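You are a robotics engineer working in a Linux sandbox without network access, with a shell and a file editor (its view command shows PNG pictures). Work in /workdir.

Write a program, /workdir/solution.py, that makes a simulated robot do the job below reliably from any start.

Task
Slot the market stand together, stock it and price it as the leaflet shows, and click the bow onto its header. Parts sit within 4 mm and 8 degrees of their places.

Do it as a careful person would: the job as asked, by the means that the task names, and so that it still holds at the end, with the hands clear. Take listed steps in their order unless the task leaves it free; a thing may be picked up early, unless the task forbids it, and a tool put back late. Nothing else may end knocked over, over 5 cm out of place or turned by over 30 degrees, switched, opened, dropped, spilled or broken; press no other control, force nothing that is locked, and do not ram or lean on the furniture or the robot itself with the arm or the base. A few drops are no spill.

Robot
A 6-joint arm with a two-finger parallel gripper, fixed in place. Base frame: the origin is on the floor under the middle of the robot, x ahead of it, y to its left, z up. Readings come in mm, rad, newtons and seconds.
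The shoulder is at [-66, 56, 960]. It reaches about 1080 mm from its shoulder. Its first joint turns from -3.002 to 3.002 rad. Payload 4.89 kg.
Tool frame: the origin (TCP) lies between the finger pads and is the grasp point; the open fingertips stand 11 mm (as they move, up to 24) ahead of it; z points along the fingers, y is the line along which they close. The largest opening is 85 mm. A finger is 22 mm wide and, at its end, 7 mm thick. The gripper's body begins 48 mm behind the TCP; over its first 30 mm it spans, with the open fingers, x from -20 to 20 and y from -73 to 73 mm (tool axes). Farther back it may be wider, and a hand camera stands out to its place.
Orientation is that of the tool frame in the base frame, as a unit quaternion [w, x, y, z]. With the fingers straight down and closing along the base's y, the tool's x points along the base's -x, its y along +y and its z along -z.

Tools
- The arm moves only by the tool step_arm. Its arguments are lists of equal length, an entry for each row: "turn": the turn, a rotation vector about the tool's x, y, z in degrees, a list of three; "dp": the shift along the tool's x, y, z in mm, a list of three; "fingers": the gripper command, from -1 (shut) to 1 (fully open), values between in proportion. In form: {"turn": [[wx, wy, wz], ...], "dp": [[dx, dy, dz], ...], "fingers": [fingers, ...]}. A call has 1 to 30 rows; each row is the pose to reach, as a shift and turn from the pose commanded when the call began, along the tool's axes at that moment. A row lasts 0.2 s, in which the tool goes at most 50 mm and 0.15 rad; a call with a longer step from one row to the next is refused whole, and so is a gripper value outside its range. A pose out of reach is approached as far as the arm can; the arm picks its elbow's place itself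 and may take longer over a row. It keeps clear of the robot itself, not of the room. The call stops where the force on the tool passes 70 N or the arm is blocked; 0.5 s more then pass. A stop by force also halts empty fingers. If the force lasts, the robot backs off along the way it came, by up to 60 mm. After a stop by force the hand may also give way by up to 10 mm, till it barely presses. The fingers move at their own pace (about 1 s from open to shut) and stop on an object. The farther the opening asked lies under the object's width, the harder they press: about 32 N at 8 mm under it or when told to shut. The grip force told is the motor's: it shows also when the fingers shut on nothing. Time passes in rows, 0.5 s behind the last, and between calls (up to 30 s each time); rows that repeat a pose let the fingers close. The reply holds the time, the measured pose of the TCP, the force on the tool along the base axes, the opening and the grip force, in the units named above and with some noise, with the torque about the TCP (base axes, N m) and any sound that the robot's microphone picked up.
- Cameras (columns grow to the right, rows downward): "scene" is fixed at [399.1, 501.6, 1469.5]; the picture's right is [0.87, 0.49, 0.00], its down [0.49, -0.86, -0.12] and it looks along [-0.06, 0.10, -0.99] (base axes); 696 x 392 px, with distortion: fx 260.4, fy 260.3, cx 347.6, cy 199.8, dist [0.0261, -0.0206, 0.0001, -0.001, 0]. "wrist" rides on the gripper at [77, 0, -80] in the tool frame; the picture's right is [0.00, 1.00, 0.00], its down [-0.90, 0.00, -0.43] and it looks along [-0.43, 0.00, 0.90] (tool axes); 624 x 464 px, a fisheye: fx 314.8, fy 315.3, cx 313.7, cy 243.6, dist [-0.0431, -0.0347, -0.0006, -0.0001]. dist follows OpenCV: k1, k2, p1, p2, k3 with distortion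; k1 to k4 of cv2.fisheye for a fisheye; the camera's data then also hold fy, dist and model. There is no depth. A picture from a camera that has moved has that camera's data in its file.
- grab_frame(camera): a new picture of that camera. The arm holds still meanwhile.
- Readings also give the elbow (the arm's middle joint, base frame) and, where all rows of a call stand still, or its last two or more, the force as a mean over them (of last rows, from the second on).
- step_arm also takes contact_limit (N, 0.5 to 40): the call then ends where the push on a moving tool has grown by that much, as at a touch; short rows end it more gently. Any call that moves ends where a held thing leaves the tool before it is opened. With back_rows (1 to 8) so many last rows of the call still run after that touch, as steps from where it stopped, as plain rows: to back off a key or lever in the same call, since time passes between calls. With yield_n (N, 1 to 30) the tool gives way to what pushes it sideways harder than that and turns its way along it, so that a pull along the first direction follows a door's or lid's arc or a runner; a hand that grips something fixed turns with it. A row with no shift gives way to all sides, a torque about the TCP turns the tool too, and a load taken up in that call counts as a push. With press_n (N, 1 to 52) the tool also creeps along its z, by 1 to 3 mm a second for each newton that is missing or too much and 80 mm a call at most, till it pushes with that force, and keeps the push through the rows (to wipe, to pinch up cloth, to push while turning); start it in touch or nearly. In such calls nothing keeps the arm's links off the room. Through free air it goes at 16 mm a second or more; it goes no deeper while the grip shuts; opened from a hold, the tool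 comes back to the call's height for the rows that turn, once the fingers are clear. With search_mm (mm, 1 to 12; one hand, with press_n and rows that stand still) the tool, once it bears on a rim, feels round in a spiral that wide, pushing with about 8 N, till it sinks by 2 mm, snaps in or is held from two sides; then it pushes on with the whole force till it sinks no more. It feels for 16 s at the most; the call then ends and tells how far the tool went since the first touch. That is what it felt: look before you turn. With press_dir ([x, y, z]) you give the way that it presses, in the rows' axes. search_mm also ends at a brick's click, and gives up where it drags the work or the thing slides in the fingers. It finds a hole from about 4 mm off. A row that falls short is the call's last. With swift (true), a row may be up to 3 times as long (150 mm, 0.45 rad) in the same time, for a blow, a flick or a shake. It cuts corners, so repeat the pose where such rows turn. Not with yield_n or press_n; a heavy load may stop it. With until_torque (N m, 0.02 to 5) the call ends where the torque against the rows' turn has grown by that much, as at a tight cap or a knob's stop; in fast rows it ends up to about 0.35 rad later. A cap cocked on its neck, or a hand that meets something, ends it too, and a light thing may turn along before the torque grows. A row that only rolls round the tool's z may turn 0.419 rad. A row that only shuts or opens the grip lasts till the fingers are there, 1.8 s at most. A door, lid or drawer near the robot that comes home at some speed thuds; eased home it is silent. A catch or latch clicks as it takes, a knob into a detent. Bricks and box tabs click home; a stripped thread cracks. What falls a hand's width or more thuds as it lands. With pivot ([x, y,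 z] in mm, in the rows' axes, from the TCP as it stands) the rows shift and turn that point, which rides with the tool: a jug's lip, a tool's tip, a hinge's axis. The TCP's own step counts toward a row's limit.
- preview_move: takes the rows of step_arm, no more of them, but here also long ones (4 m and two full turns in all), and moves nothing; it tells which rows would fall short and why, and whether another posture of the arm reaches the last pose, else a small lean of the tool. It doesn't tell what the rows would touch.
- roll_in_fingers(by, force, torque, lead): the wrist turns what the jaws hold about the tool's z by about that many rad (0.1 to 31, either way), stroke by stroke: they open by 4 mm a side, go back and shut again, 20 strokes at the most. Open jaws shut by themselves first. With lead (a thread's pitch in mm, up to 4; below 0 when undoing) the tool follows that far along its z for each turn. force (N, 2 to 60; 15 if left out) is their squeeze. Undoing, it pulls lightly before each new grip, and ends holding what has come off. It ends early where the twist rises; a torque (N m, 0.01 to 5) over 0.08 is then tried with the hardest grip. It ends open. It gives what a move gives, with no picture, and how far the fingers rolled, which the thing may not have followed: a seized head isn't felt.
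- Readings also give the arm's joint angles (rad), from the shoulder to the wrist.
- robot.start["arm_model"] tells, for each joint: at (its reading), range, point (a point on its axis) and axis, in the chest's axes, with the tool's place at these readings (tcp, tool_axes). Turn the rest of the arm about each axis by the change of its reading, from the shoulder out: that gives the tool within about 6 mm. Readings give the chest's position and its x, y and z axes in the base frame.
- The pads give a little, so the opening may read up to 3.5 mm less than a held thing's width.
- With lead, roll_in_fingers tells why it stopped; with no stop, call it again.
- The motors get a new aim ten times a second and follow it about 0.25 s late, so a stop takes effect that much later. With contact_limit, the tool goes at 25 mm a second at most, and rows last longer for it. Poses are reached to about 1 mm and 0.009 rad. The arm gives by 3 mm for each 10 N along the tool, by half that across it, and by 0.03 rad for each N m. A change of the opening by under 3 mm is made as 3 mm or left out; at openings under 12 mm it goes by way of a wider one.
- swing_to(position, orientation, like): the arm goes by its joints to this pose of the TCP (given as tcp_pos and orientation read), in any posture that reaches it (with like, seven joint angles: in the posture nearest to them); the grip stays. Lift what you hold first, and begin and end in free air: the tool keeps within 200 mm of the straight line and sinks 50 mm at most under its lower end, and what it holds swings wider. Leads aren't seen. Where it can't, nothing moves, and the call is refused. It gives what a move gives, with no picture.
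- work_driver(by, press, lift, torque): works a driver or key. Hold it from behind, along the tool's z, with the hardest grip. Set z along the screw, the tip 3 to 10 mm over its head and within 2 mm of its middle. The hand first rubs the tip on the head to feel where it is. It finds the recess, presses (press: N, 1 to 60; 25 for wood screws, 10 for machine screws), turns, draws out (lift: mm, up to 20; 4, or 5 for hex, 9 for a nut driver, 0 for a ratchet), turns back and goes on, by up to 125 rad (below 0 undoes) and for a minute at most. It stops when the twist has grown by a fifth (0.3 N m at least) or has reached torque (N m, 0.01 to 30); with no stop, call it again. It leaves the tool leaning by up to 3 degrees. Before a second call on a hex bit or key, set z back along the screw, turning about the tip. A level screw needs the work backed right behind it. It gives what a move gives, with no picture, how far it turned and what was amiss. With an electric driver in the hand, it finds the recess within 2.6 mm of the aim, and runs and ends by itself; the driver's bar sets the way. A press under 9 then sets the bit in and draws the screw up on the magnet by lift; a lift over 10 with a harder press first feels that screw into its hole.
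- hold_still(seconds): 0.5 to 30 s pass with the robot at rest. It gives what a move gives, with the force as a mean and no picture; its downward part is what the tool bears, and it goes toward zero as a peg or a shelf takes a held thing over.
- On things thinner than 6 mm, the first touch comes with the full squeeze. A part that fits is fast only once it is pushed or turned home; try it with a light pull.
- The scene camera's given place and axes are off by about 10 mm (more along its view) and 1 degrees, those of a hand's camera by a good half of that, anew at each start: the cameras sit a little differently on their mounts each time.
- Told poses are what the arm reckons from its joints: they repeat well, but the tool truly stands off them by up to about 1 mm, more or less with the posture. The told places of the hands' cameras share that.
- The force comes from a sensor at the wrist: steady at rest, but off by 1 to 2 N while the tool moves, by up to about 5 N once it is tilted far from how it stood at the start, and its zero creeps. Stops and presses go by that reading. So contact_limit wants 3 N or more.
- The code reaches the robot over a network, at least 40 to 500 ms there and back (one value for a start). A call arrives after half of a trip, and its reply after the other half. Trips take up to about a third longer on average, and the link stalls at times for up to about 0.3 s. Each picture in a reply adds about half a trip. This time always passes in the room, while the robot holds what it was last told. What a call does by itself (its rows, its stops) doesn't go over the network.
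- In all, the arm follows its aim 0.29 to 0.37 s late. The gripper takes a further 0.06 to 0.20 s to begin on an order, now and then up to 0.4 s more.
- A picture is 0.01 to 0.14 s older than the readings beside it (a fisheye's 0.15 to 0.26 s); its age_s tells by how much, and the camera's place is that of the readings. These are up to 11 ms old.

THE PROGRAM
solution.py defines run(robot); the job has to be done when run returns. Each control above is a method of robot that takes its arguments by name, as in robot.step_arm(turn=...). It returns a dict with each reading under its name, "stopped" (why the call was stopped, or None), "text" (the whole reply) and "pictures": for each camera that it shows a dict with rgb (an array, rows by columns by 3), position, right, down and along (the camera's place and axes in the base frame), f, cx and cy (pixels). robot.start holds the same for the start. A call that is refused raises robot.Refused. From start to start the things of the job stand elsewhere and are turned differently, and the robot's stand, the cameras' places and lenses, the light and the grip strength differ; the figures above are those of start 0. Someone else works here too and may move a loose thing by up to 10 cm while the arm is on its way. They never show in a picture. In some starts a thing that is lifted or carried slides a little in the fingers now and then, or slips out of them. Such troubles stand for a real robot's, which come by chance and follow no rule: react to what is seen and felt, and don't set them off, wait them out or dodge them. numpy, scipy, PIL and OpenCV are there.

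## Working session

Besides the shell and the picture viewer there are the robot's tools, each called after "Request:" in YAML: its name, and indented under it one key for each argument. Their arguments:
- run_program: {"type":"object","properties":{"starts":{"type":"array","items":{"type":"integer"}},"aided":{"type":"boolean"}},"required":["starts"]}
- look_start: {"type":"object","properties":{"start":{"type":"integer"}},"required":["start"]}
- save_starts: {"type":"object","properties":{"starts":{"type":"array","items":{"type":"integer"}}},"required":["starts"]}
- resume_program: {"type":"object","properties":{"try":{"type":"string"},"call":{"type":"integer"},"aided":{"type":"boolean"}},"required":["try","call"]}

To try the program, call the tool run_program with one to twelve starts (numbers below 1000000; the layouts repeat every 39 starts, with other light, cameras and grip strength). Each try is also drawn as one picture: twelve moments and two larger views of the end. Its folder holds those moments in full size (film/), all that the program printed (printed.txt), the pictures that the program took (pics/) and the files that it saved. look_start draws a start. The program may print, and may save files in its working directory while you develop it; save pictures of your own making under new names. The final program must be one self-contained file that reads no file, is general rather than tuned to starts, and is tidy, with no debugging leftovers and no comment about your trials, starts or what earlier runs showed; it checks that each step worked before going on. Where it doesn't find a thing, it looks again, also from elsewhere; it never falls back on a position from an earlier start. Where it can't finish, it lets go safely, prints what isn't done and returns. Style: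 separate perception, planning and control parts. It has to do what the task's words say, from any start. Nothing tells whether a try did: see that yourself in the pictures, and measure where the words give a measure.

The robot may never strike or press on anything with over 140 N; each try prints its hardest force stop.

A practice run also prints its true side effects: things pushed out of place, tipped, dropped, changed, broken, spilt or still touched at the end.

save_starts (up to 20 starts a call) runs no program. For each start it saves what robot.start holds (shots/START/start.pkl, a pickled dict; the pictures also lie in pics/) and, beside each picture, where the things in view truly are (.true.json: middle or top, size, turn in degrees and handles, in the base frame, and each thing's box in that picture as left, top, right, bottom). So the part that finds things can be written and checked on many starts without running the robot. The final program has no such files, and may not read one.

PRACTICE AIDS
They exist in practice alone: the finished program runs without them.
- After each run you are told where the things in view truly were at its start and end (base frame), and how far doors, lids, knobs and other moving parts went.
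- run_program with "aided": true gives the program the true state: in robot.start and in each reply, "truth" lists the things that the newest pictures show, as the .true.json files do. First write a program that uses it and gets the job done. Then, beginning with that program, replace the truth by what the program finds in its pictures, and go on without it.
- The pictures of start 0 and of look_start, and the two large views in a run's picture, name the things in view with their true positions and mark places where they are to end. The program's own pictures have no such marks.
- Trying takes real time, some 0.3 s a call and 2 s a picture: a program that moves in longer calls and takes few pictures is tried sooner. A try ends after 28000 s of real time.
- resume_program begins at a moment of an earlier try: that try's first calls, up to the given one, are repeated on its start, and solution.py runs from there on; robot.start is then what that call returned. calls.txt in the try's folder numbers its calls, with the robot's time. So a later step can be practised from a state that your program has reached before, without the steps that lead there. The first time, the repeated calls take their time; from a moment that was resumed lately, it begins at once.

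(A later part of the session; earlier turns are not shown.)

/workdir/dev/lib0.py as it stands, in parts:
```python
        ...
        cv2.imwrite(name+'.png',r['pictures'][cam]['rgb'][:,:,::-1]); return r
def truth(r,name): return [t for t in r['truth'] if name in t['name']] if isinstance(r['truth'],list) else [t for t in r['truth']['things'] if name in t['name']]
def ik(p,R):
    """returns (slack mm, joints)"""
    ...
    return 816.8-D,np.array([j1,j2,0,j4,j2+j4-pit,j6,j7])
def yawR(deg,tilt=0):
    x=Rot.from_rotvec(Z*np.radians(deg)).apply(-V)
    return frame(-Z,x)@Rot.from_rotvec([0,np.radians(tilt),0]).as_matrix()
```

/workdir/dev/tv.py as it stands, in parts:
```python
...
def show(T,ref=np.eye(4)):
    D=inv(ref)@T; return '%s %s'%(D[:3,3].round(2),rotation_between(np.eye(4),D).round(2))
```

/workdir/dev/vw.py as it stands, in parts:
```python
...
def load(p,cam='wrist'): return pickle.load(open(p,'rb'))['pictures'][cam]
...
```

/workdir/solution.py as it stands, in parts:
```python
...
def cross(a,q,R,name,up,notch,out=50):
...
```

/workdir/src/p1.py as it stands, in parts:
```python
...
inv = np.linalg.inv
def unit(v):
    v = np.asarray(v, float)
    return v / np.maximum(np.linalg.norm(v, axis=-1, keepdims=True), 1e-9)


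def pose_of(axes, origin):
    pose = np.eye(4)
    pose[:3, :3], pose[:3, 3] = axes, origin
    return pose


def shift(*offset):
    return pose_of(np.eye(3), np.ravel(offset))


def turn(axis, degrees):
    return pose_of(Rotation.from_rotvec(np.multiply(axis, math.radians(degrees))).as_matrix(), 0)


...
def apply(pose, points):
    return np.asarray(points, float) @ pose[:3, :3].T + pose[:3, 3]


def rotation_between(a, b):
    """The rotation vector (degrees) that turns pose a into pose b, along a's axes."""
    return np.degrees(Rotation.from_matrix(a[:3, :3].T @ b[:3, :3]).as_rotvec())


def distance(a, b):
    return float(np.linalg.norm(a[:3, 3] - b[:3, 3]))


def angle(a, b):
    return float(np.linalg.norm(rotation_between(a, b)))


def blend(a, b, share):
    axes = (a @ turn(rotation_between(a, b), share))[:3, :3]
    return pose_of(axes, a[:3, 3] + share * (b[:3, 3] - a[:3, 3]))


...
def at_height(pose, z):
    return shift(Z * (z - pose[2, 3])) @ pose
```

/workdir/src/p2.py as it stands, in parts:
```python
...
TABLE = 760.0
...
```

View /workdir/view/m.png

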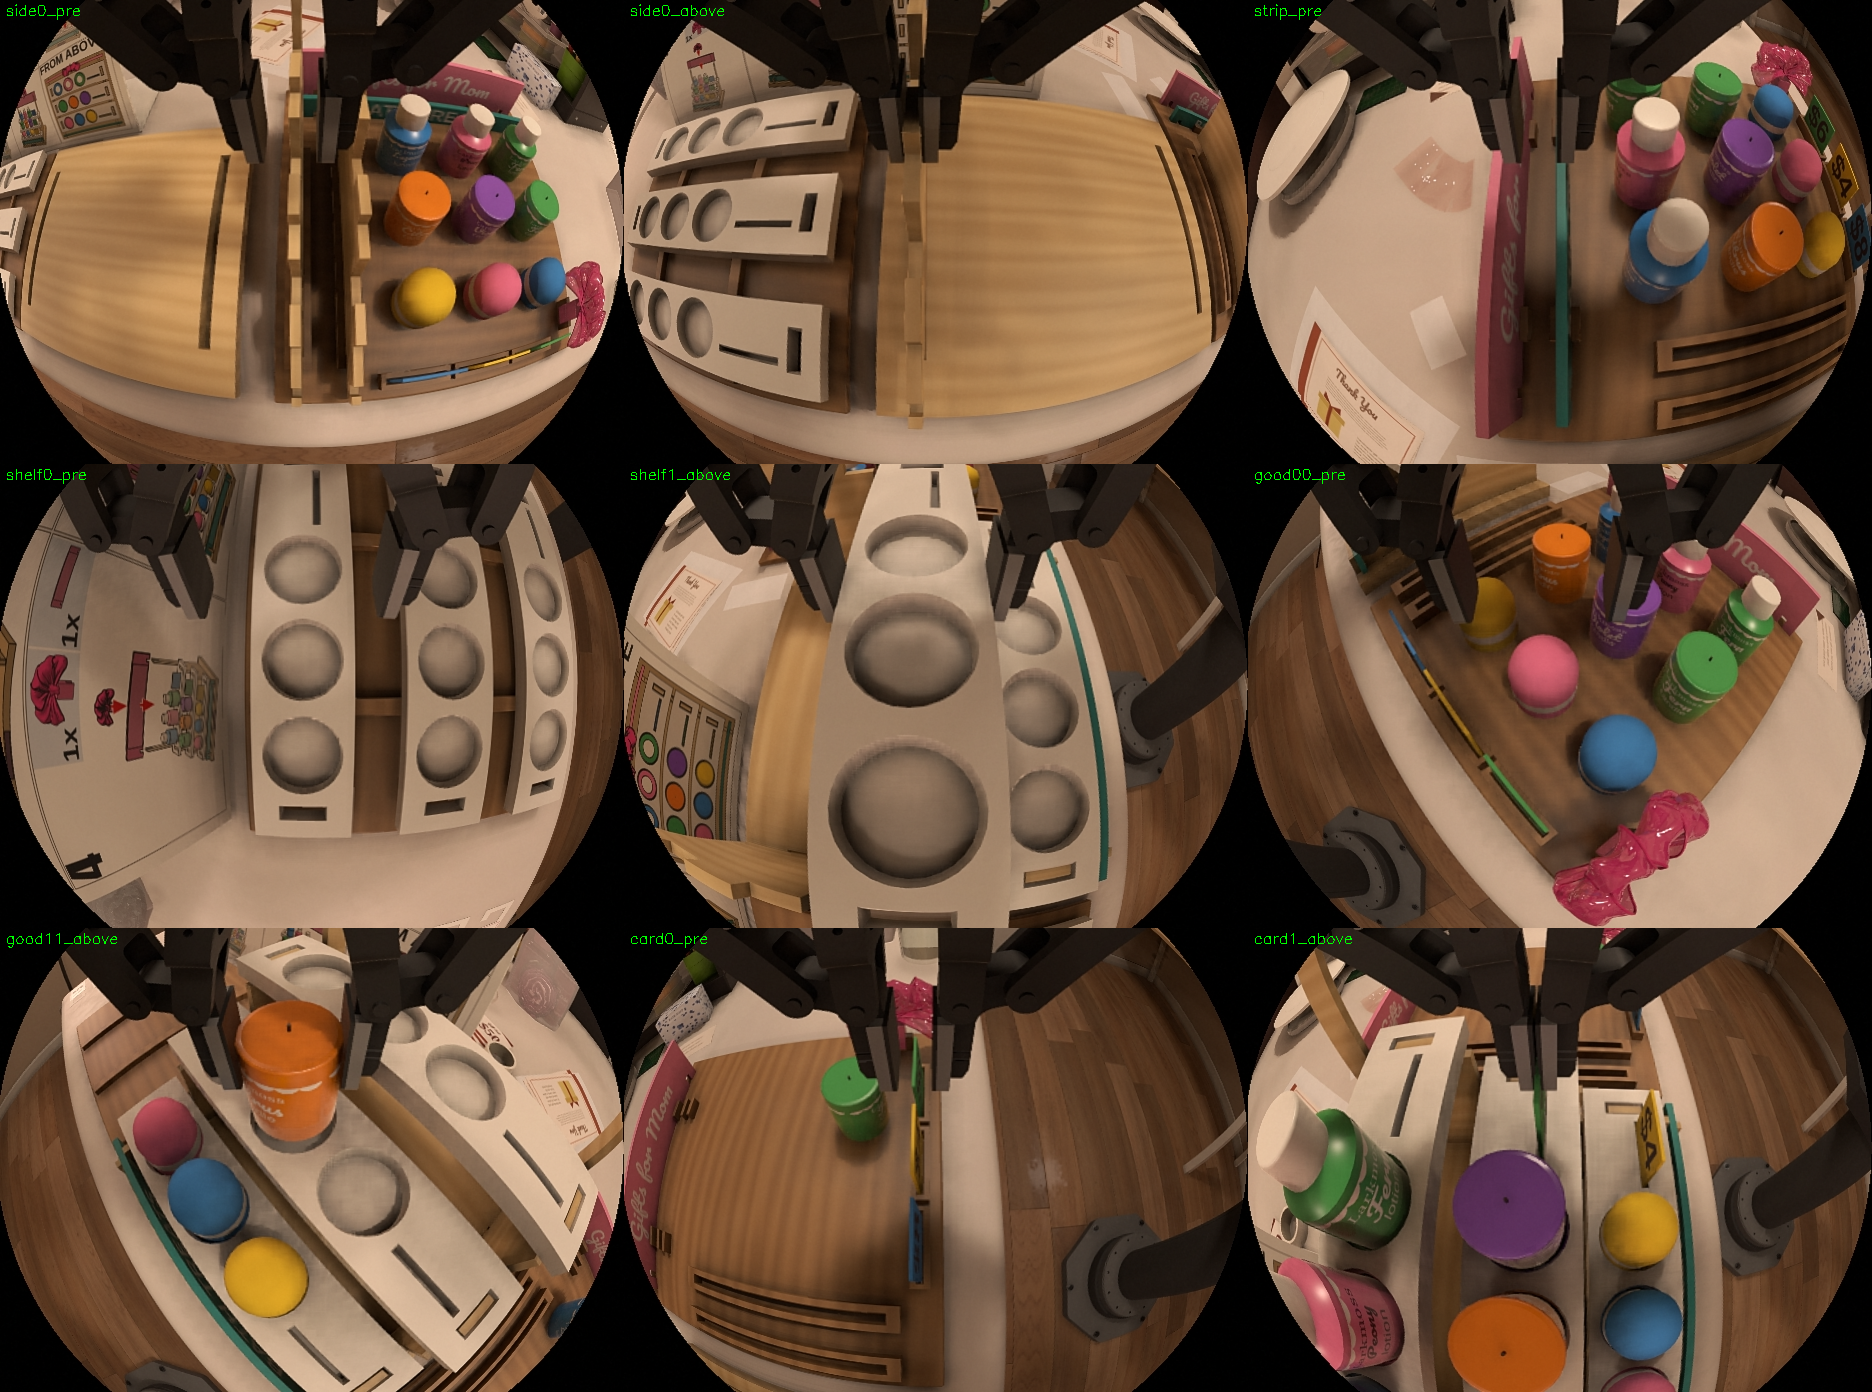

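```bash
cd /workdir; cat dev/reach.py | head -60; cat > dev/lay.py <<'E'
import json,glob,numpy as np
def layout(n):
    seen={}
    for f in glob.glob('/workdir/shots/%d/pics/*.true.json'%n):
        for t in json.load(open(f))['things']: seen[(t['name'],tuple(t['centre']))]=t
    return list(seen.values())
if __name__=='__main__':
    U=np.array([1,-1,0])/2**.5; V=np.array([1,1,0])/2**.5
    names=set()
    for n in range(39):
        L=layout(n); s=''
        for key in ('base','header','strip','stepped','shelf'):
            for t in L:
                if key in t['name']: s+=' %s(%d,%d,%d)'%(key[:2],U@t['centre'],V@t['centre'],t['yaw']+45)
        g=[round(t['yaw']+45) for t in L if any(k in t['name'] for k in('fizzer','candle','lotion'))]
        print(n,s,g)
        names|={t['name'] for t in L}
    print(names)
E
python dev/lay.py
```

```text
exec(open('dev/lib0.py').read())
def rot(axis,deg): return Rot.from_rotvec(np.asarray(axis)*np.radians(deg)).as_matrix()
def fr(t):
    a=np.radians(t['yaw']); X=np.array([np.cos(a),np.sin(a),0]); return np.array(t['centre'][:2]+[0.]),X,np.cross(Z,X)
def tool(X,Y,phi,lean): return rot(X,lean)@rot(Y,phi)@frame(-Z,X)   # phi>0: points toward -X
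for s in range(39):
    t=json.load(open(f'shots/{s}/pics/000_scene.true.json'))['things']
    b,bX,bY=fr([x for x in t if 'base' in x['name']][0]); h,hX,hY=fr([x for x in t if 'header' in x['name']][0])
    def pick(g,phi,lean): R=tool(hX,hY,phi,lean); return ik(h+hX*g+Z*(818+12)-R[:,2]*12,R)[0]
    def place(g,phi,lean): R=tool(bX,bY,phi,lean); return ik(b+bY*103.5+bX*g+Z*(996+3+50)-R[:,2]*12,R)[0]
    def bow(phi,lean): R=tool(bX,bY,phi,lean); return ik(b+bY*103.5+Z*(1024+3+52)-R[:,2]*12,R)[0]
    def bowp(phi): R=tool(hY,-hX,phi,0); return ik(h+hX*124-hY*251+Z*(768+20+52)-R[:,2]*12,R)[0]
    o='%2d b %d h %d |'%(s,b@V,h@V)
    for lp,lq in ((0,0),(5,0),(5,5)):
        m=max((min(pick(g,p,lp),place(g,p,lq)),g,p) for g in range(-80,81,20) for p in range(-30,61,5)); o+=' %4d(g%d,%d)'%m
    o+=' | pick0 %d pick5 %d | place %d %d %d'%(max(pick(g,p,0) for g in (-60,0) for p in range(-45,1,5)),max(pick(g,p,5) for g in (-60,0) for p in range(-45,1,5)),place(0,0,0),place(0,30,0),place(0,55,0))
    o+=' | bow %d,%d'%max((min(bow(p,0),bowp(p)),p) for p in range(0,76,5))
    print(o)
0  ba(-86,801,-3) he(219,966,0) st(219,938,0) st(91,796,0) st(127,796,0) sh(-393,711,0) sh(-393,796,0) sh(-393,881,0) [0, 0, 0, 0, 0, 0]
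1  ba(-190,650,1) he(120,817,0) st(120,787,0) st(-8,646,0) st(28,646,0) sh(-528,565,1) sh(-530,650,1) sh(-531,736,1) [0, 0, 0, 189, 0, 91]
2  ba(-246,691,6) he(67,869,6) st(70,839,6) st(-43,686,6) st(-7,690,6) sh(-544,618,0) sh(-544,702,0) sh(-545,788,0) [6, 6, 6, 6, 6, 6]
3  ba(-69,697,5) he(237,851,1) st(238,822,1) st(111,678,1) st(147,679,1) sh(-388,612,-4) sh(-424,690,-3) sh(-421,774,-3) [1, 1, 1, 1, 1, 1]
4  ba(-252,637,-1) he(70,816,0) st(69,787,0) st(-57,646,0) st(-22,646,0) sh(-557,559,2) sh(-559,644,2) sh(-562,729,2) [0, 0, 0, 0, 0, 0]
5  ba(-236,753,0) he(74,917,5) st(76,888,5) st(-39,736,5) st(-4,739,5) sh(-562,654,-1) sh(-562,740,-1) sh(-560,825,-1) [5, 5, 5, 5, 5, 5]
6  ba(-240,709,0) he(89,870,-2) st(89,841,-2) st(-44,704,-2) st(-8,702,-2) sh(-582,608,-3) sh(-577,693,-3) sh(-572,777,-3) [-2, -2, -2, -2, -2, -2]
7  ba(-252,696,2) he(66,852,3) st(67,824,3) st(-53,676,3) st(-17,678,3) sh(-574,610,2) sh(-577,695,2) sh(-581,779,2) [3, 3, 3, 3, 3, 3]
8  ba(-132,790,2) he(179,968,-1) st(178,939,-1) st(48,801,-1) st(84,800,-1) sh(-449,708,-3) sh(-446,793,-3) sh(-442,878,-3) [-1, -1, -1, -1, -1, -1]
9  ba(-277,688,-1) he(24,865,3) st(25,835,3) st(-94,688,3) st(-59,690,3) sh(-580,613,2) sh(-620,679,2) sh(-585,783,2) [3, 3, 3, 3, 3, 3]
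10  ba(-91,787,-2) he(219,967,0) st(219,938,0) st(91,796,0) st(127,796,0) sh(-436,705,5) [0, 0, 0, 0, 0, 99, 0, 0]
11  ba(-239,760,0) he(94,902,-1) st(94,873,-1) st(-36,735,-1) st(-1,733,-1) sh(-545,668,0) sh(-519,758,184) sh(-545,837,0) [-1, -1, -1, -1, -1, -1]
12  ba(-190,709,0) he(122,864,4) st(124,835,4) st(6,685,4) st(42,688,4) sh(-494,618,0) sh(-494,702,0) sh(-494,787,0) [4, 4, 4, 4, 4, 4]
13  ba(-172,741,3) he(130,922,1) st(130,893,1) st(5,748,1) st(41,749,1) sh(-543,655,-3) sh(-539,740,-3) sh(-535,825,-3) [1, 1, 1, 1, 1, 1]
14  ba(-183,748,0) he(125,919,-2) st(124,890,-2) st(-7,753,-2) st(28,752,-2) sh(-494,667,0) sh(-494,752,0) sh(-494,838,0) [-2, -2, -2, -2, -2, -2]
15  ba(-140,809,0) he(169,967,0) st(169,937,0) st(41,796,0) st(77,796,0) sh(-448,705,-4) sh(-419,789,1) sh(-437,874,-4) [0, 0, 0, 120, 0, 0]
16  ba(-185,748,0) he(119,917,0) st(120,888,0) st(-8,746,0) st(28,746,0) sh(-477,665,1) sh(-478,750,1) sh(-480,835,1) [0, 0, 0, 0, 0, 0]
17  ba(-88,655,2) he(228,809,-1) st(226,781,-1) st(95,642,-1) st(131,642,-1) sh(-395,567,0) sh(-395,652,0) sh(-395,737,0) [-1, -1, -1, -1, -1, -1]
18  ba(-136,748,0) he(168,921,0) st(169,892,0) st(41,750,0) st(77,750,0) sh(-444,668,0) sh(-444,753,0) sh(-444,837,0) [0, 0, 0, 0, 0, 0]
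19  ba(-130,791,-2) he(192,964,-3) st(190,934,-3) st(55,800,-3) st(91,798,-3) sh(-458,705,-1) sh(-456,789,-1) sh(-454,874,-1) [-3, -3, -3, 175, -3, -3]
20  ba(-89,809,0) he(221,952,3) st(222,924,3) st(102,775,3) st(138,777,3) sh(-436,708,1) sh(-438,793,1) sh(-441,878,1) [3, 3, 3, 3, 3, 3]
21  ba(-101,702,1) he(220,861,1) st(220,831,1) st(94,689,1) st(130,689,1) sh(-394,618,0) sh(-394,702,0) sh(-395,788,0) [1, 1, 1, 1, 1, 1]
22  ba(-250,654,1) he(70,816,0) st(70,788,0) st(-57,646,0) st(-21,647,0) sh(-591,562,171) sh(-551,643,-3) sh(-548,729,-3) [0, 0, 0, 0, 0, 0]
23  ba(-140,787,4) he(169,967,0) st(169,937,0) st(41,796,0) st(77,796,0) sh(-489,717,0) sh(-487,801,0) sh(-487,886,0) [0, 0, 0, 0, 0, 0]
24  ba(-275,694,6) he(41,871,0) st(41,842,0) st(-86,700,0) st(-50,700,0) sh(-595,618,0) sh(-595,702,0) sh(-595,787,0) [0, 0, 0, 0, 0, 0]
25  ba(-289,709,0) he(19,866,0) st(20,837,0) st(-108,696,0) st(-71,696,0) sh(-595,618,0) sh(-595,702,0) sh(-560,775,0) [0, 196, 0, 0, 0, 0]
26  ba(-96,700,-2) he(220,866,0) st(219,837,0) st(92,696,0) st(127,696,0) sh(-446,613,-1) sh(-445,698,-1) sh(-443,784,-1) [0, 0, 0, -12, 0, 0]
27  ba(-137,808,0) he(179,957,-2) st(177,928,-2) st(44,792,-2) st(79,791,-2) sh(-446,717,0) sh(-446,802,0) sh(-445,888,0) [-2, -2, -84, -2, -2, -2]
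28  ba(-226,696,5) he(79,873,0) st(79,844,0) st(-48,702,0) st(-12,702,0) sh(-533,588,172) sh(-504,713,2) sh(-545,788,0) [0, 0, 0, 0, 0, 0]
29  ba(-299,708,-1) he(43,857,-5) st(41,828,-5) st(-98,698,-5) st(-63,695,-5) sh(-592,605,5) sh(-599,690,5) sh(-605,774,5) [-5, -5, -5, -5, -5, -5]
30  ba(-188,805,1) he(132,971,-5) st(130,943,-5) st(-9,812,-5) st(26,808,-5) sh(-479,704,2) sh(-482,789,2) sh(-485,873,2) [-5, -5, -5, -5, -5, -5]
31  ba(-117,838,-1) he(183,1017,0) st(183,987,0) st(55,846,0) st(91,845,0) sh(-451,738,179) sh(-420,840,-1) sh(-418,924,-1) [0, 0, 0, 0, 0, 0]
32  ba(-103,749,1) he(219,917,0) st(219,888,0) st(91,746,0) st(127,746,0) sh(-436,642,188) sh(-395,753,0) sh(-395,837,0) [0, 0, 0, 0, 0, 0]
33  ba(-145,801,-3) he(169,967,0) st(169,937,0) st(41,796,0) st(77,796,0) sh(-444,717,0) sh(-444,802,0) sh(-445,888,0) [0, 0, 0, 0, 0, 0]
34  ba(-140,709,0) he(176,854,0) st(175,825,0) st(46,685,0) st(82,685,0) sh(-410,592,190) sh(-445,702,0) sh(-444,788,0) [0, 0, 0, 0, 0, 0]
35  ba(-135,757,-1) he(183,902,2) st(183,873,2) st(60,729,2) st(96,729,2) sh(-421,623,3) sh(-436,740,-3) sh(-432,825,-3) [2, 2, 2, 2, 2, 2]
36  ba(-190,659,0) he(133,818,-4) st(132,789,-4) st(-4,656,-4) st(31,654,-4) sh(-494,568,0) sh(-494,653,0) sh(-494,738,0) [-4, -4, 99, -4, -4, -4]
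37  ba(-289,690,-5) he(31,860,-3) st(30,832,-3) st(-103,696,-3) st(-68,695,-3) sh(-594,608,2) sh(-597,693,2) sh(-601,779,2) [-3, -3, -3, -96, -3, -3]
38  ba(-133,801,3) he(186,970,0) st(185,941,0) st(57,799,0) st(94,799,0) sh(-447,709,0) sh(-446,794,0) sh(-477,878,180) [0, 0, 0, 0, -85, 0]
{'pink header board', 'yellow bath fizzer', 'plywood stand base', 'pink mini lotion', 'teal name strip', 'stepped side', 'white stand shelf', 'green price card', 'pink bath fizzer', 'yellow price card', 'purple votive candle', 'green votive candle', 'blue bath fizzer', 'orange votive candle', 'blue mini lotion'}
```

```bash
cd /workdir; cat > src/p5.py <<'E'
# ======================================================================================
# Control
# ======================================================================================


class Setback(Exception):
    """A step went wrong in a way that another try may mend."""


class Arm:
    """Moves the tool through poses and keeps the latest readings."""

    def __init__(self, robot):
        self.robot = robot
        self.read(robot.start)
        self.aim, self.arrivals, self.opening = self.pose, 1, self.width

    def read(self, reply):
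        w, x, y, z = reply["orientation"]
        self.pose = pose_of(Rotation.from_quat([x, y, z, w]).as_matrix(), reply["tcp_pos"])
        self.width, self.text = reply["grip_width"], reply["text"]
        self.force = np.array(reply.get("mean force", reply["wrist_force"]), float)

    def rows(self, poses, **options):
        """One call of step_arm; returns why it was stopped, if it was."""
        reply = self.robot.step_arm(turn=[rotation_between(self.aim, pose).tolist() for pose in poses],
                                    dp=[(inv(self.aim) @ pose)[:3, 3].tolist() for pose in poses],
                                    fingers=[float(np.clip(self.opening / 42.5 - 1, -1, 1))] * len(poses), **options)
        self.read(reply)
        if reply["stopped"] or "press_n" in options or distance(self.pose, poses[-1]) > 12:
            self.aim, self.arrivals = self.pose, 0
        else:
            self.aim = poses[-1]
        return reply["stopped"]

    def follow(self, poses, stride=45, **options):
        """Goes through the poses in straight lines; returns why it was stopped, if it was."""
        rows, last = [], self.aim
        for pose in poses:
            count = max(1, math.ceil(distance(last, pose) / stride), math.ceil(angle(last, pose) / 8))
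            rows += [blend(last, pose, (k + 1) / count) for k in range(count)]
            last = pose
        for start in range(0, len(rows), 30):
            stopped = self.rows(rows[start:start + 30], **options)
            if stopped:
                return stopped
            if "out of reach" in self.text:
                return "out of reach"
        return None

    def settle(self):
        """Comes to rest in free air, where the readings tell which pose is really commanded."""
        self.rows([self.aim])
        self.arrivals += 1
        self.aim = blend(self.aim, self.pose, max(1 / self.arrivals, 0.15))

    def set_fingers(self, opening):
        self.opening = opening
        self.rows([self.aim])
E
cat > dev/rec.py <<'E'


# ---- development recorder ----
import pickle as _pickle, re as _re
_LOG = open('log.txt', 'w')
def note(*a):
    print(*a, file=_LOG); _LOG.flush()
class _Recorder:
    def __init__(s, robot):
        s.r = robot; s.start = robot.start; s.Refused = robot.Refused; s.last = robot.start; s.n = 0; s.k = 0
    def step_arm(s, **kw):
        s.last = r = s.r.step_arm(**kw); s.k += 1
        for l in r['text'].split('\n'):
            if not _re.match('time|tcp_pos|orient|wrist_force|moment|grip_w|finger_f|joint|elbow|chest|mean f', l) and 'changed by as much' not in l:
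                note('!! call', s.k, r['time'], r['tcp_pos'], l[:200])
        return r
    def grab_frame(s, camera):
        r = s.r.grab_frame(camera=camera); s.k += 1
        w, x, y, z = s.last['orientation']
        d = dict(r); d['pose'] = (np.array(s.last['tcp_pos']), Rotation.from_quat([x, y, z, w]).as_matrix(), s.last['grip_width'])
        _pickle.dump(d, open('p%03d.pkl' % s.n, 'wb')); note('   pic', s.n, 'call', s.k); s.n += 1
        return r
_run = run
def run(robot):
    _run(_Recorder(robot))
E
cat > dev/e4.py <<'E'
CAMERA_IN_TOOL = pose_of(np.column_stack([Y, unit([-0.903, 0, -0.43]), unit([-0.43, 0, 0.903])]), (77, 0, -80))
DOWN = turn(Y, 180)
def view(frame, spot, height, heading=0, slant=0):
    """spot on the table in frame; camera looks at it from this height"""
    eye = frame @ shift(spot[0], spot[1], 0) @ turn(Z, heading + 90) @ turn(Y, -slant) @ shift(0, 0, height) @ turn(Y, -12) @ DOWN
    return eye @ pose_of(np.column_stack([Y, -X, Z]), 0) @ inv(CAMERA_IN_TOOL)
def run(robot):
    arm = Arm(robot); s = robot.start['pictures']['scene']
    aim = s['position'] + s['along'] * (TABLE - s['position'][2]) / s['along'][2]
    bearing = math.degrees(math.atan2(aim[1], aim[0]))
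    F = turn(Z, bearing - 90) @ shift(0, 750, TABLE)
    arm.opening = 85
    def look(T):
        z = max(arm.aim[2, 3], T[2, 3], 1080)
        st = arm.follow([at_height(arm.aim, z), at_height(T, z), T]); arm.settle(); robot.grab_frame(camera='wrist')
        if st: print('stop', st)
    for b in (22, 0, -22):
        look(view(turn(Z, b) @ F, (0, 0), 520, 0, 25))
    tr = robot.start['truth']; tr = tr if isinstance(tr, list) else tr['things']
    t = [t for t in tr if 'base' in t['name']][0]
    B = shift(t['centre'][0], t['centre'][1], TABLE) @ turn(Z, t['yaw'])
    look(view(B, (310, 20), 400, 0, 20))
    look(view(B, (330, 0), 330, -80, 0))
    look(view(B, (0, 0), 300, -80, 5))
    look(view(B, (0, -20), 290, 0, 20))
    look(view(B, (0, -20), 350, 80, 5))
    look(view(B, (-310, 0), 330, 80, 0))
    look(view(B, (-310, -20), 330, 0, 20))
    look(view(B, (-200, 160), 330, 0, 45))
E
cat src/p1.py src/p2.py src/p3.py src/p5.py dev/e4.py dev/rec.py > solution.py
cat > /tmp/t.py <<'E'
exec(open('dev/tv.py').read()); exec(open('dev/e4.py').read()); exec(open('dev/lib0.py').read().split('def truth')[1].split('\n',1)[1].split('def yawR')[0].replace('Rot.','Rotation.'))
B=shift(500,690,760)@turn(Z,-45)
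for a in [((0,0),520,0,25),((310,20),400,0,20),((330,0),330,-80,0),((0,0),300,-80,5),((0,-20),290,0,20),((0,-20),350,80,5),((-310,0),330,80,0),((-310,-20),330,0,20),((-200,160),330,0,45)]:
    T=view(B,*a); print(a,show(T,B)[:30],(inv(B)@T)[:3,2],(inv(B)@T)[:3,0],ik(T[:3,3],T[:3,:3]))
E
python /tmp/t.py
```

```text
((0, 0), 520, 0, 25) [  -0.   -128.32  408.3 ] [-12 [ 0.    0.2  -0.98] [-0.   -0.98 -0.2 ] (133.27433180975004, array([0.85, 0.34, 0.  , 1.16, 1.71, 1.58, 0.07]))
((310, 20), 400, 0, 20) [310.   -31.2  305.16] [-123.9 [ 0.    0.11 -0.99] [-0.   -0.99 -0.11] (93.79838167813887, array([ 0.43,  0.63,  0.  ,  0.97,  1.7 ,  1.53, -0.36]))
((330, 0), 330, -80, 0) [385.4    9.77 234.27] [  14.5 [-0.23 -0.04 -0.97] [-0.96 -0.17  0.23] (14.237305075277732, array([0.32, 1.03, 0.  , 0.38, 1.26, 1.38, 0.91]))
((0, 0), 300, -80, 5) [ 37.66   6.64 208.4 ] [  14.9 [-0.14 -0.03 -0.99] [-0.97 -0.17  0.15] (66.0997653994375, array([0.75, 0.84, 0.  , 0.81, 1.62, 1.43, 1.36]))
((0, -20), 290, 0, 20) [ -0.   -33.58 201.8 ] [-123.9 [ 0.    0.11 -0.99] [-0.   -0.99 -0.11] (129.34953036915942, array([0.84, 0.68, 0.  , 1.14, 1.94, 1.58, 0.06]))
((0, -20), 350, 80, 5) [-33.37 -14.12 258.21] [178.1  [ 0.14 -0.03 -0.99] [ 0.97 -0.17  0.15] (38.30110159484991, array([ 0.92,  0.88,  0.  ,  0.62,  1.45,  1.71, -1.25]))
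((-310, 0), 330, 80, 0) [-365.4     9.77  234.27] [176 [ 0.23 -0.04 -0.97] [ 0.96 -0.17  0.23] (-132.58589648938494, array([ 1.28,  1.27,  0.  ,  0.  ,  1.12,  1.75, -0.88]))
((-310, -20), 330, 0, 20) [-310.    -47.26  239.38] [-12 [ 0.    0.11 -0.99] [-0.   -0.99 -0.11] (7.777203463142769, array([1.22, 1.1 , 0.  , 0.28, 1.48, 1.62, 0.44]))
((-200, 160), 330, 0, 45) [-200.     34.13  205.44] [-10 [ 0.    0.52 -0.85] [-0.   -0.85 -0.52] (95.49544088643574, array([1.11, 0.88, 0.  , 0.98, 2.38, 1.74, 0.28]))
```

```bash
cd /workdir; ls src dev; cat > src/p4.py <<'E'
# ======================================================================================
# Planning
# ======================================================================================

SHOULDER = np.array([60.0, 0.0, 960.0])     # where the arm's first two axes meet
UPPER_ARM, FOREARM, WRIST_OFFSET, WRIST_LINK, HAND = 425.0, 392.0, 134.0, 100.0, 242.1
CAMERA_IN_TOOL = pose_of(np.column_stack([Y, unit([-0.903, 0, -0.43]), unit([-0.43, 0, 0.903])]), (77, 0, -80))


def dot(a, b):
    return (a * b).sum(-1, keepdims=True)


def posture(poses):
    """For tool poses: the reach to spare (below zero if there is none), and points along the arm's links."""
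    along, wrist = poses[..., :3, 2], poses[..., :3, 3] - HAND * poses[..., :3, 2] - SHOULDER
    bearing = np.arctan2(wrist[..., 1:2], wrist[..., :1]) - np.arcsin(
        np.minimum(WRIST_OFFSET / np.linalg.norm(wrist[..., :2], axis=-1, keepdims=True), 1))
    out = np.cos(bearing) * X + np.sin(bearing) * Y
    left = np.cross(Z, out)
    link = unit(np.cross(along, left))
    knuckle = wrist - WRIST_LINK * link
    end = knuckle - WRIST_OFFSET * left
    span = np.linalg.norm(end, axis=-1, keepdims=True)
    rise = np.arccos(np.clip((UPPER_ARM ** 2 + span ** 2 - FOREARM ** 2) / (2 * UPPER_ARM * span), -1, 1))
    elbow = UPPER_ARM * (unit(end) * np.cos(rise) + np.cross(unit(end), left) * np.sin(rise))
    roll = np.arctan2(dot(np.cross(-link, poses[..., :3, 0]), along), dot(-link, poses[..., :3, 0]))
    spare = np.minimum(UPPER_ARM + FOREARM - span, 2 * (165 - np.degrees(np.abs(roll))))
    spare = np.minimum(spare, np.minimum(span - 300, 400 * (0.9 - np.abs(dot(along, left)))))
    joints = [wrist + 80 * along, wrist - 20 * along, wrist, knuckle, end - 10 * left, elbow]
    points = [a + share * (b - a) for a, b in zip(joints, joints[1:]) for share in (0, 0.17, 0.33, 0.5, 0.67, 0.83)]
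    return spare[..., 0], np.stack(points, -2) + SHOULDER


def facing(spot):
    """An upright frame at this spot whose y points away from the robot."""
    return shift(spot) @ turn(Z, math.degrees(math.atan2(spot[1], spot[0])) - 90)


def view_of(spot, span, heading=0, slant=0):
    """A tool pose from which the wrist camera sees the spot from this far, clear of the fingers.

    The camera is rolled by heading, and slants from the robot's side by slant or as reach demands.
    """
    for slant in range(slant, 70, 4):
        camera = facing(spot) @ turn(X, slant) @ turn(Z, heading + 180) @ shift(0, 0, span) @ turn(X, 170)
        pose = camera @ inv(CAMERA_IN_TOOL)
        if posture(pose)[0] > 15:
            break
    return pose


E
cat > dev/e4.py <<'E'
def run(robot):
    arm = Arm(robot); s = robot.start['pictures']['scene']
    aim = s['position'] + s['along'] * (TABLE - s['position'][2]) / s['along'][2]
    F = facing(aim)
    arm.opening = 85
    def look(T):
        st = arm.follow([T]); arm.settle(); robot.grab_frame(camera='wrist')
        if st: print('stop', st)
    arm.follow([at_height(arm.aim,1150)])
    for b in (18, 0, -18):
        look(view_of(apply(turn(Z, b), aim), 540, 0, 15))
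    tr = robot.start['truth']; tr = tr if isinstance(tr, list) else tr['things']
    t = [t for t in tr if 'base' in t['name']][0]
    B = shift(t['centre'][0], t['centre'][1], TABLE) @ turn(Z, t['yaw'])
    for a in VIEWS: look(view_of(apply(B, a[0]), *a[1:]))
VIEWS=[((340,20,20),400,0,15),((340,0,20),400,-60,10),((0,0,18),380,-80,5),((-40,-20,18),290,0,15),((-40,-20,18),340,70,5),((-310,0,20),330,70,10),((-310,-20,20),330,0,15),((-150,160,50),380,0,50)]
E
cat src/p1.py src/p2.py src/p3.py src/p4.py src/p5.py dev/e4.py dev/rec.py > solution.py
cat > /tmp/t.py <<'E'
exec(open('dev/tv.py').read()); exec(open('dev/e4.py').read()); exec(open('dev/lib0.py').read().split('def truth')[1].split('\n',1)[1].split('def yawR')[0].replace('Rot.','Rotation.'))
for B in (shift(510,676,760)@turn(Z,-45),shift(272,628,760)@turn(Z,-45)):
  for a in VIEWS:
    T=view_of(apply(B,a[0]),*a[1:]); print(a,(inv(B)@T)[:3,3],(inv(B)@T)[:3,2],(inv(B)@T)[:3,0],posture(T)[0].round(),ik(T[:3,3],T[:3,:3])[0].round())
s=pickle.load(open('shots/16/start.pkl','rb')); T=pose_of(np.array(s['arm_model']['tool_axes']).T,s['tcp_pos']); print(posture(T)[1][::6],posture(T)[1][-1],s['elbow'])
E
python /tmp/t.py
```

```text
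dev:
cal0.py
e1.py
e2.py
e3.py
e4.py
lay.py
lib0.py
lib1.py
m16.npy
mont.py
reach.py
rec.py
t1.py
track.py
tv.py
vw.py

src:
p1.py
p2.py
p3.py
p5.pyTraceback (most recent call last):
  File "/tmp/t.py", line 4, in <module>
    T=view_of(apply(B,a[0]),*a[1:]); print(a,(inv(B)@T)[:3,3],(inv(B)@T)[:3,2],(inv(B)@T)[:3,0],posture(T)[0].round(),ik(T[:3,3],T[:3,:3])[0].round())
                                                                                                                      ^^^^^^^^^^^^^^^^^^^^^^^^^^^^^
AttributeError: 'float' object has no attribute 'round'
```

```bash
cd /workdir; sed -i 's/ik(T\[:3,3\],T\[:3,:3\])\[0\].round()/round(ik(T[:3,3],T[:3,:3])[0])/' /tmp/t.py; python /tmp/t.py
```

```text
((340, 20, 20), 400, 0, 15) [333.18  -6.31 325.75] [-0.   -0.01 -1.  ] [-0.25 -0.97  0.01] 26.0 26
((340, 0, 20), 400, -60, 10) [377.47 -37.33 322.36] [-0.21  0.09 -0.97] [-0.94 -0.29  0.18] 54.0 54
((0, 0, 18), 380, -80, 5) [ 53.72  -8.09 300.09] [-0.27  0.   -0.96] [-0.91 -0.32  0.25] 60.0 60
((-40, -20, 18), 290, 0, 15) [-40.24 -18.73 217.5 ] [ 0.   -0.01 -1.  ] [ 0.19 -0.98  0.01] 76.0 76
((-40, -20, 18), 340, 70, 5) [-88.21 -32.43 261.02] [ 0.25  0.04 -0.97] [ 0.96 -0.17  0.24] 54.0 53
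((-310, 0, 20), 330, 70, 10) [-336.72  -57.01  249.84] [ 0.16  0.24 -0.96] [0.98 0.07 0.18] 15.0 15
((-310, -20, 20), 330, 0, 15) [-290.51  -57.33  254.56] [-0.06  0.12 -0.99] [ 0.46 -0.88 -0.13] 41.0 40
((-150, 160, 50), 380, 0, 50) [-102.85  -16.11  272.01] [-0.15  0.55 -0.82] [ 0.21 -0.8  -0.57] 189.0 188
((340, 20, 20), 400, 0, 15) [336.38  -6.93 325.75] [-0.   -0.01 -1.  ] [-0.13 -0.99  0.01] 216.0 215
((340, 0, 20), 400, -60, 10) [381.73 -32.51 322.36] [-0.22  0.07 -0.97] [-0.9  -0.4   0.18] 241.0 241
((0, 0, 18), 380, -80, 5) [ 54.12   4.78 300.09] [-0.26 -0.06 -0.96] [-0.81 -0.53  0.25] 193.0 193
((-40, -20, 18), 290, 0, 15) [-40.55 -18.83 217.5 ] [ 0.   -0.01 -1.  ] [ 0.43 -0.9   0.01] 205.0 205
((-40, -20, 18), 340, 70, 5) [-83.59 -44.07 261.02] [ 0.23  0.1  -0.97] [0.97 0.07 0.24] 176.0 176
((-310, 0, 20), 330, 70, 10) [-332.34  -49.78  251.98] [ 0.14  0.22 -0.96] [0.92 0.32 0.21] 53.0 53
((-310, -20, 20), 330, 0, 15) [-303.9   -26.7   258.14] [ 0.01 -0.01 -1.  ] [ 0.67 -0.74  0.01] 41.0 41
((-150, 160, 50), 380, 0, 50) [-67.89  -2.78 272.01] [-0.26  0.51 -0.82] [ 0.37 -0.74 -0.57] 206.0 311
[[ 256.88  509.5  1254.5 ]
 [ 256.87  509.56 1354.5 ]
 [ 256.88  509.55 1334.5 ]
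 [ 199.05  427.96 1334.54]
 [ 316.54  344.69 1334.54]] [ 123.09   86.08 1374.81] [78.1, 37.0, 1382.9]
```

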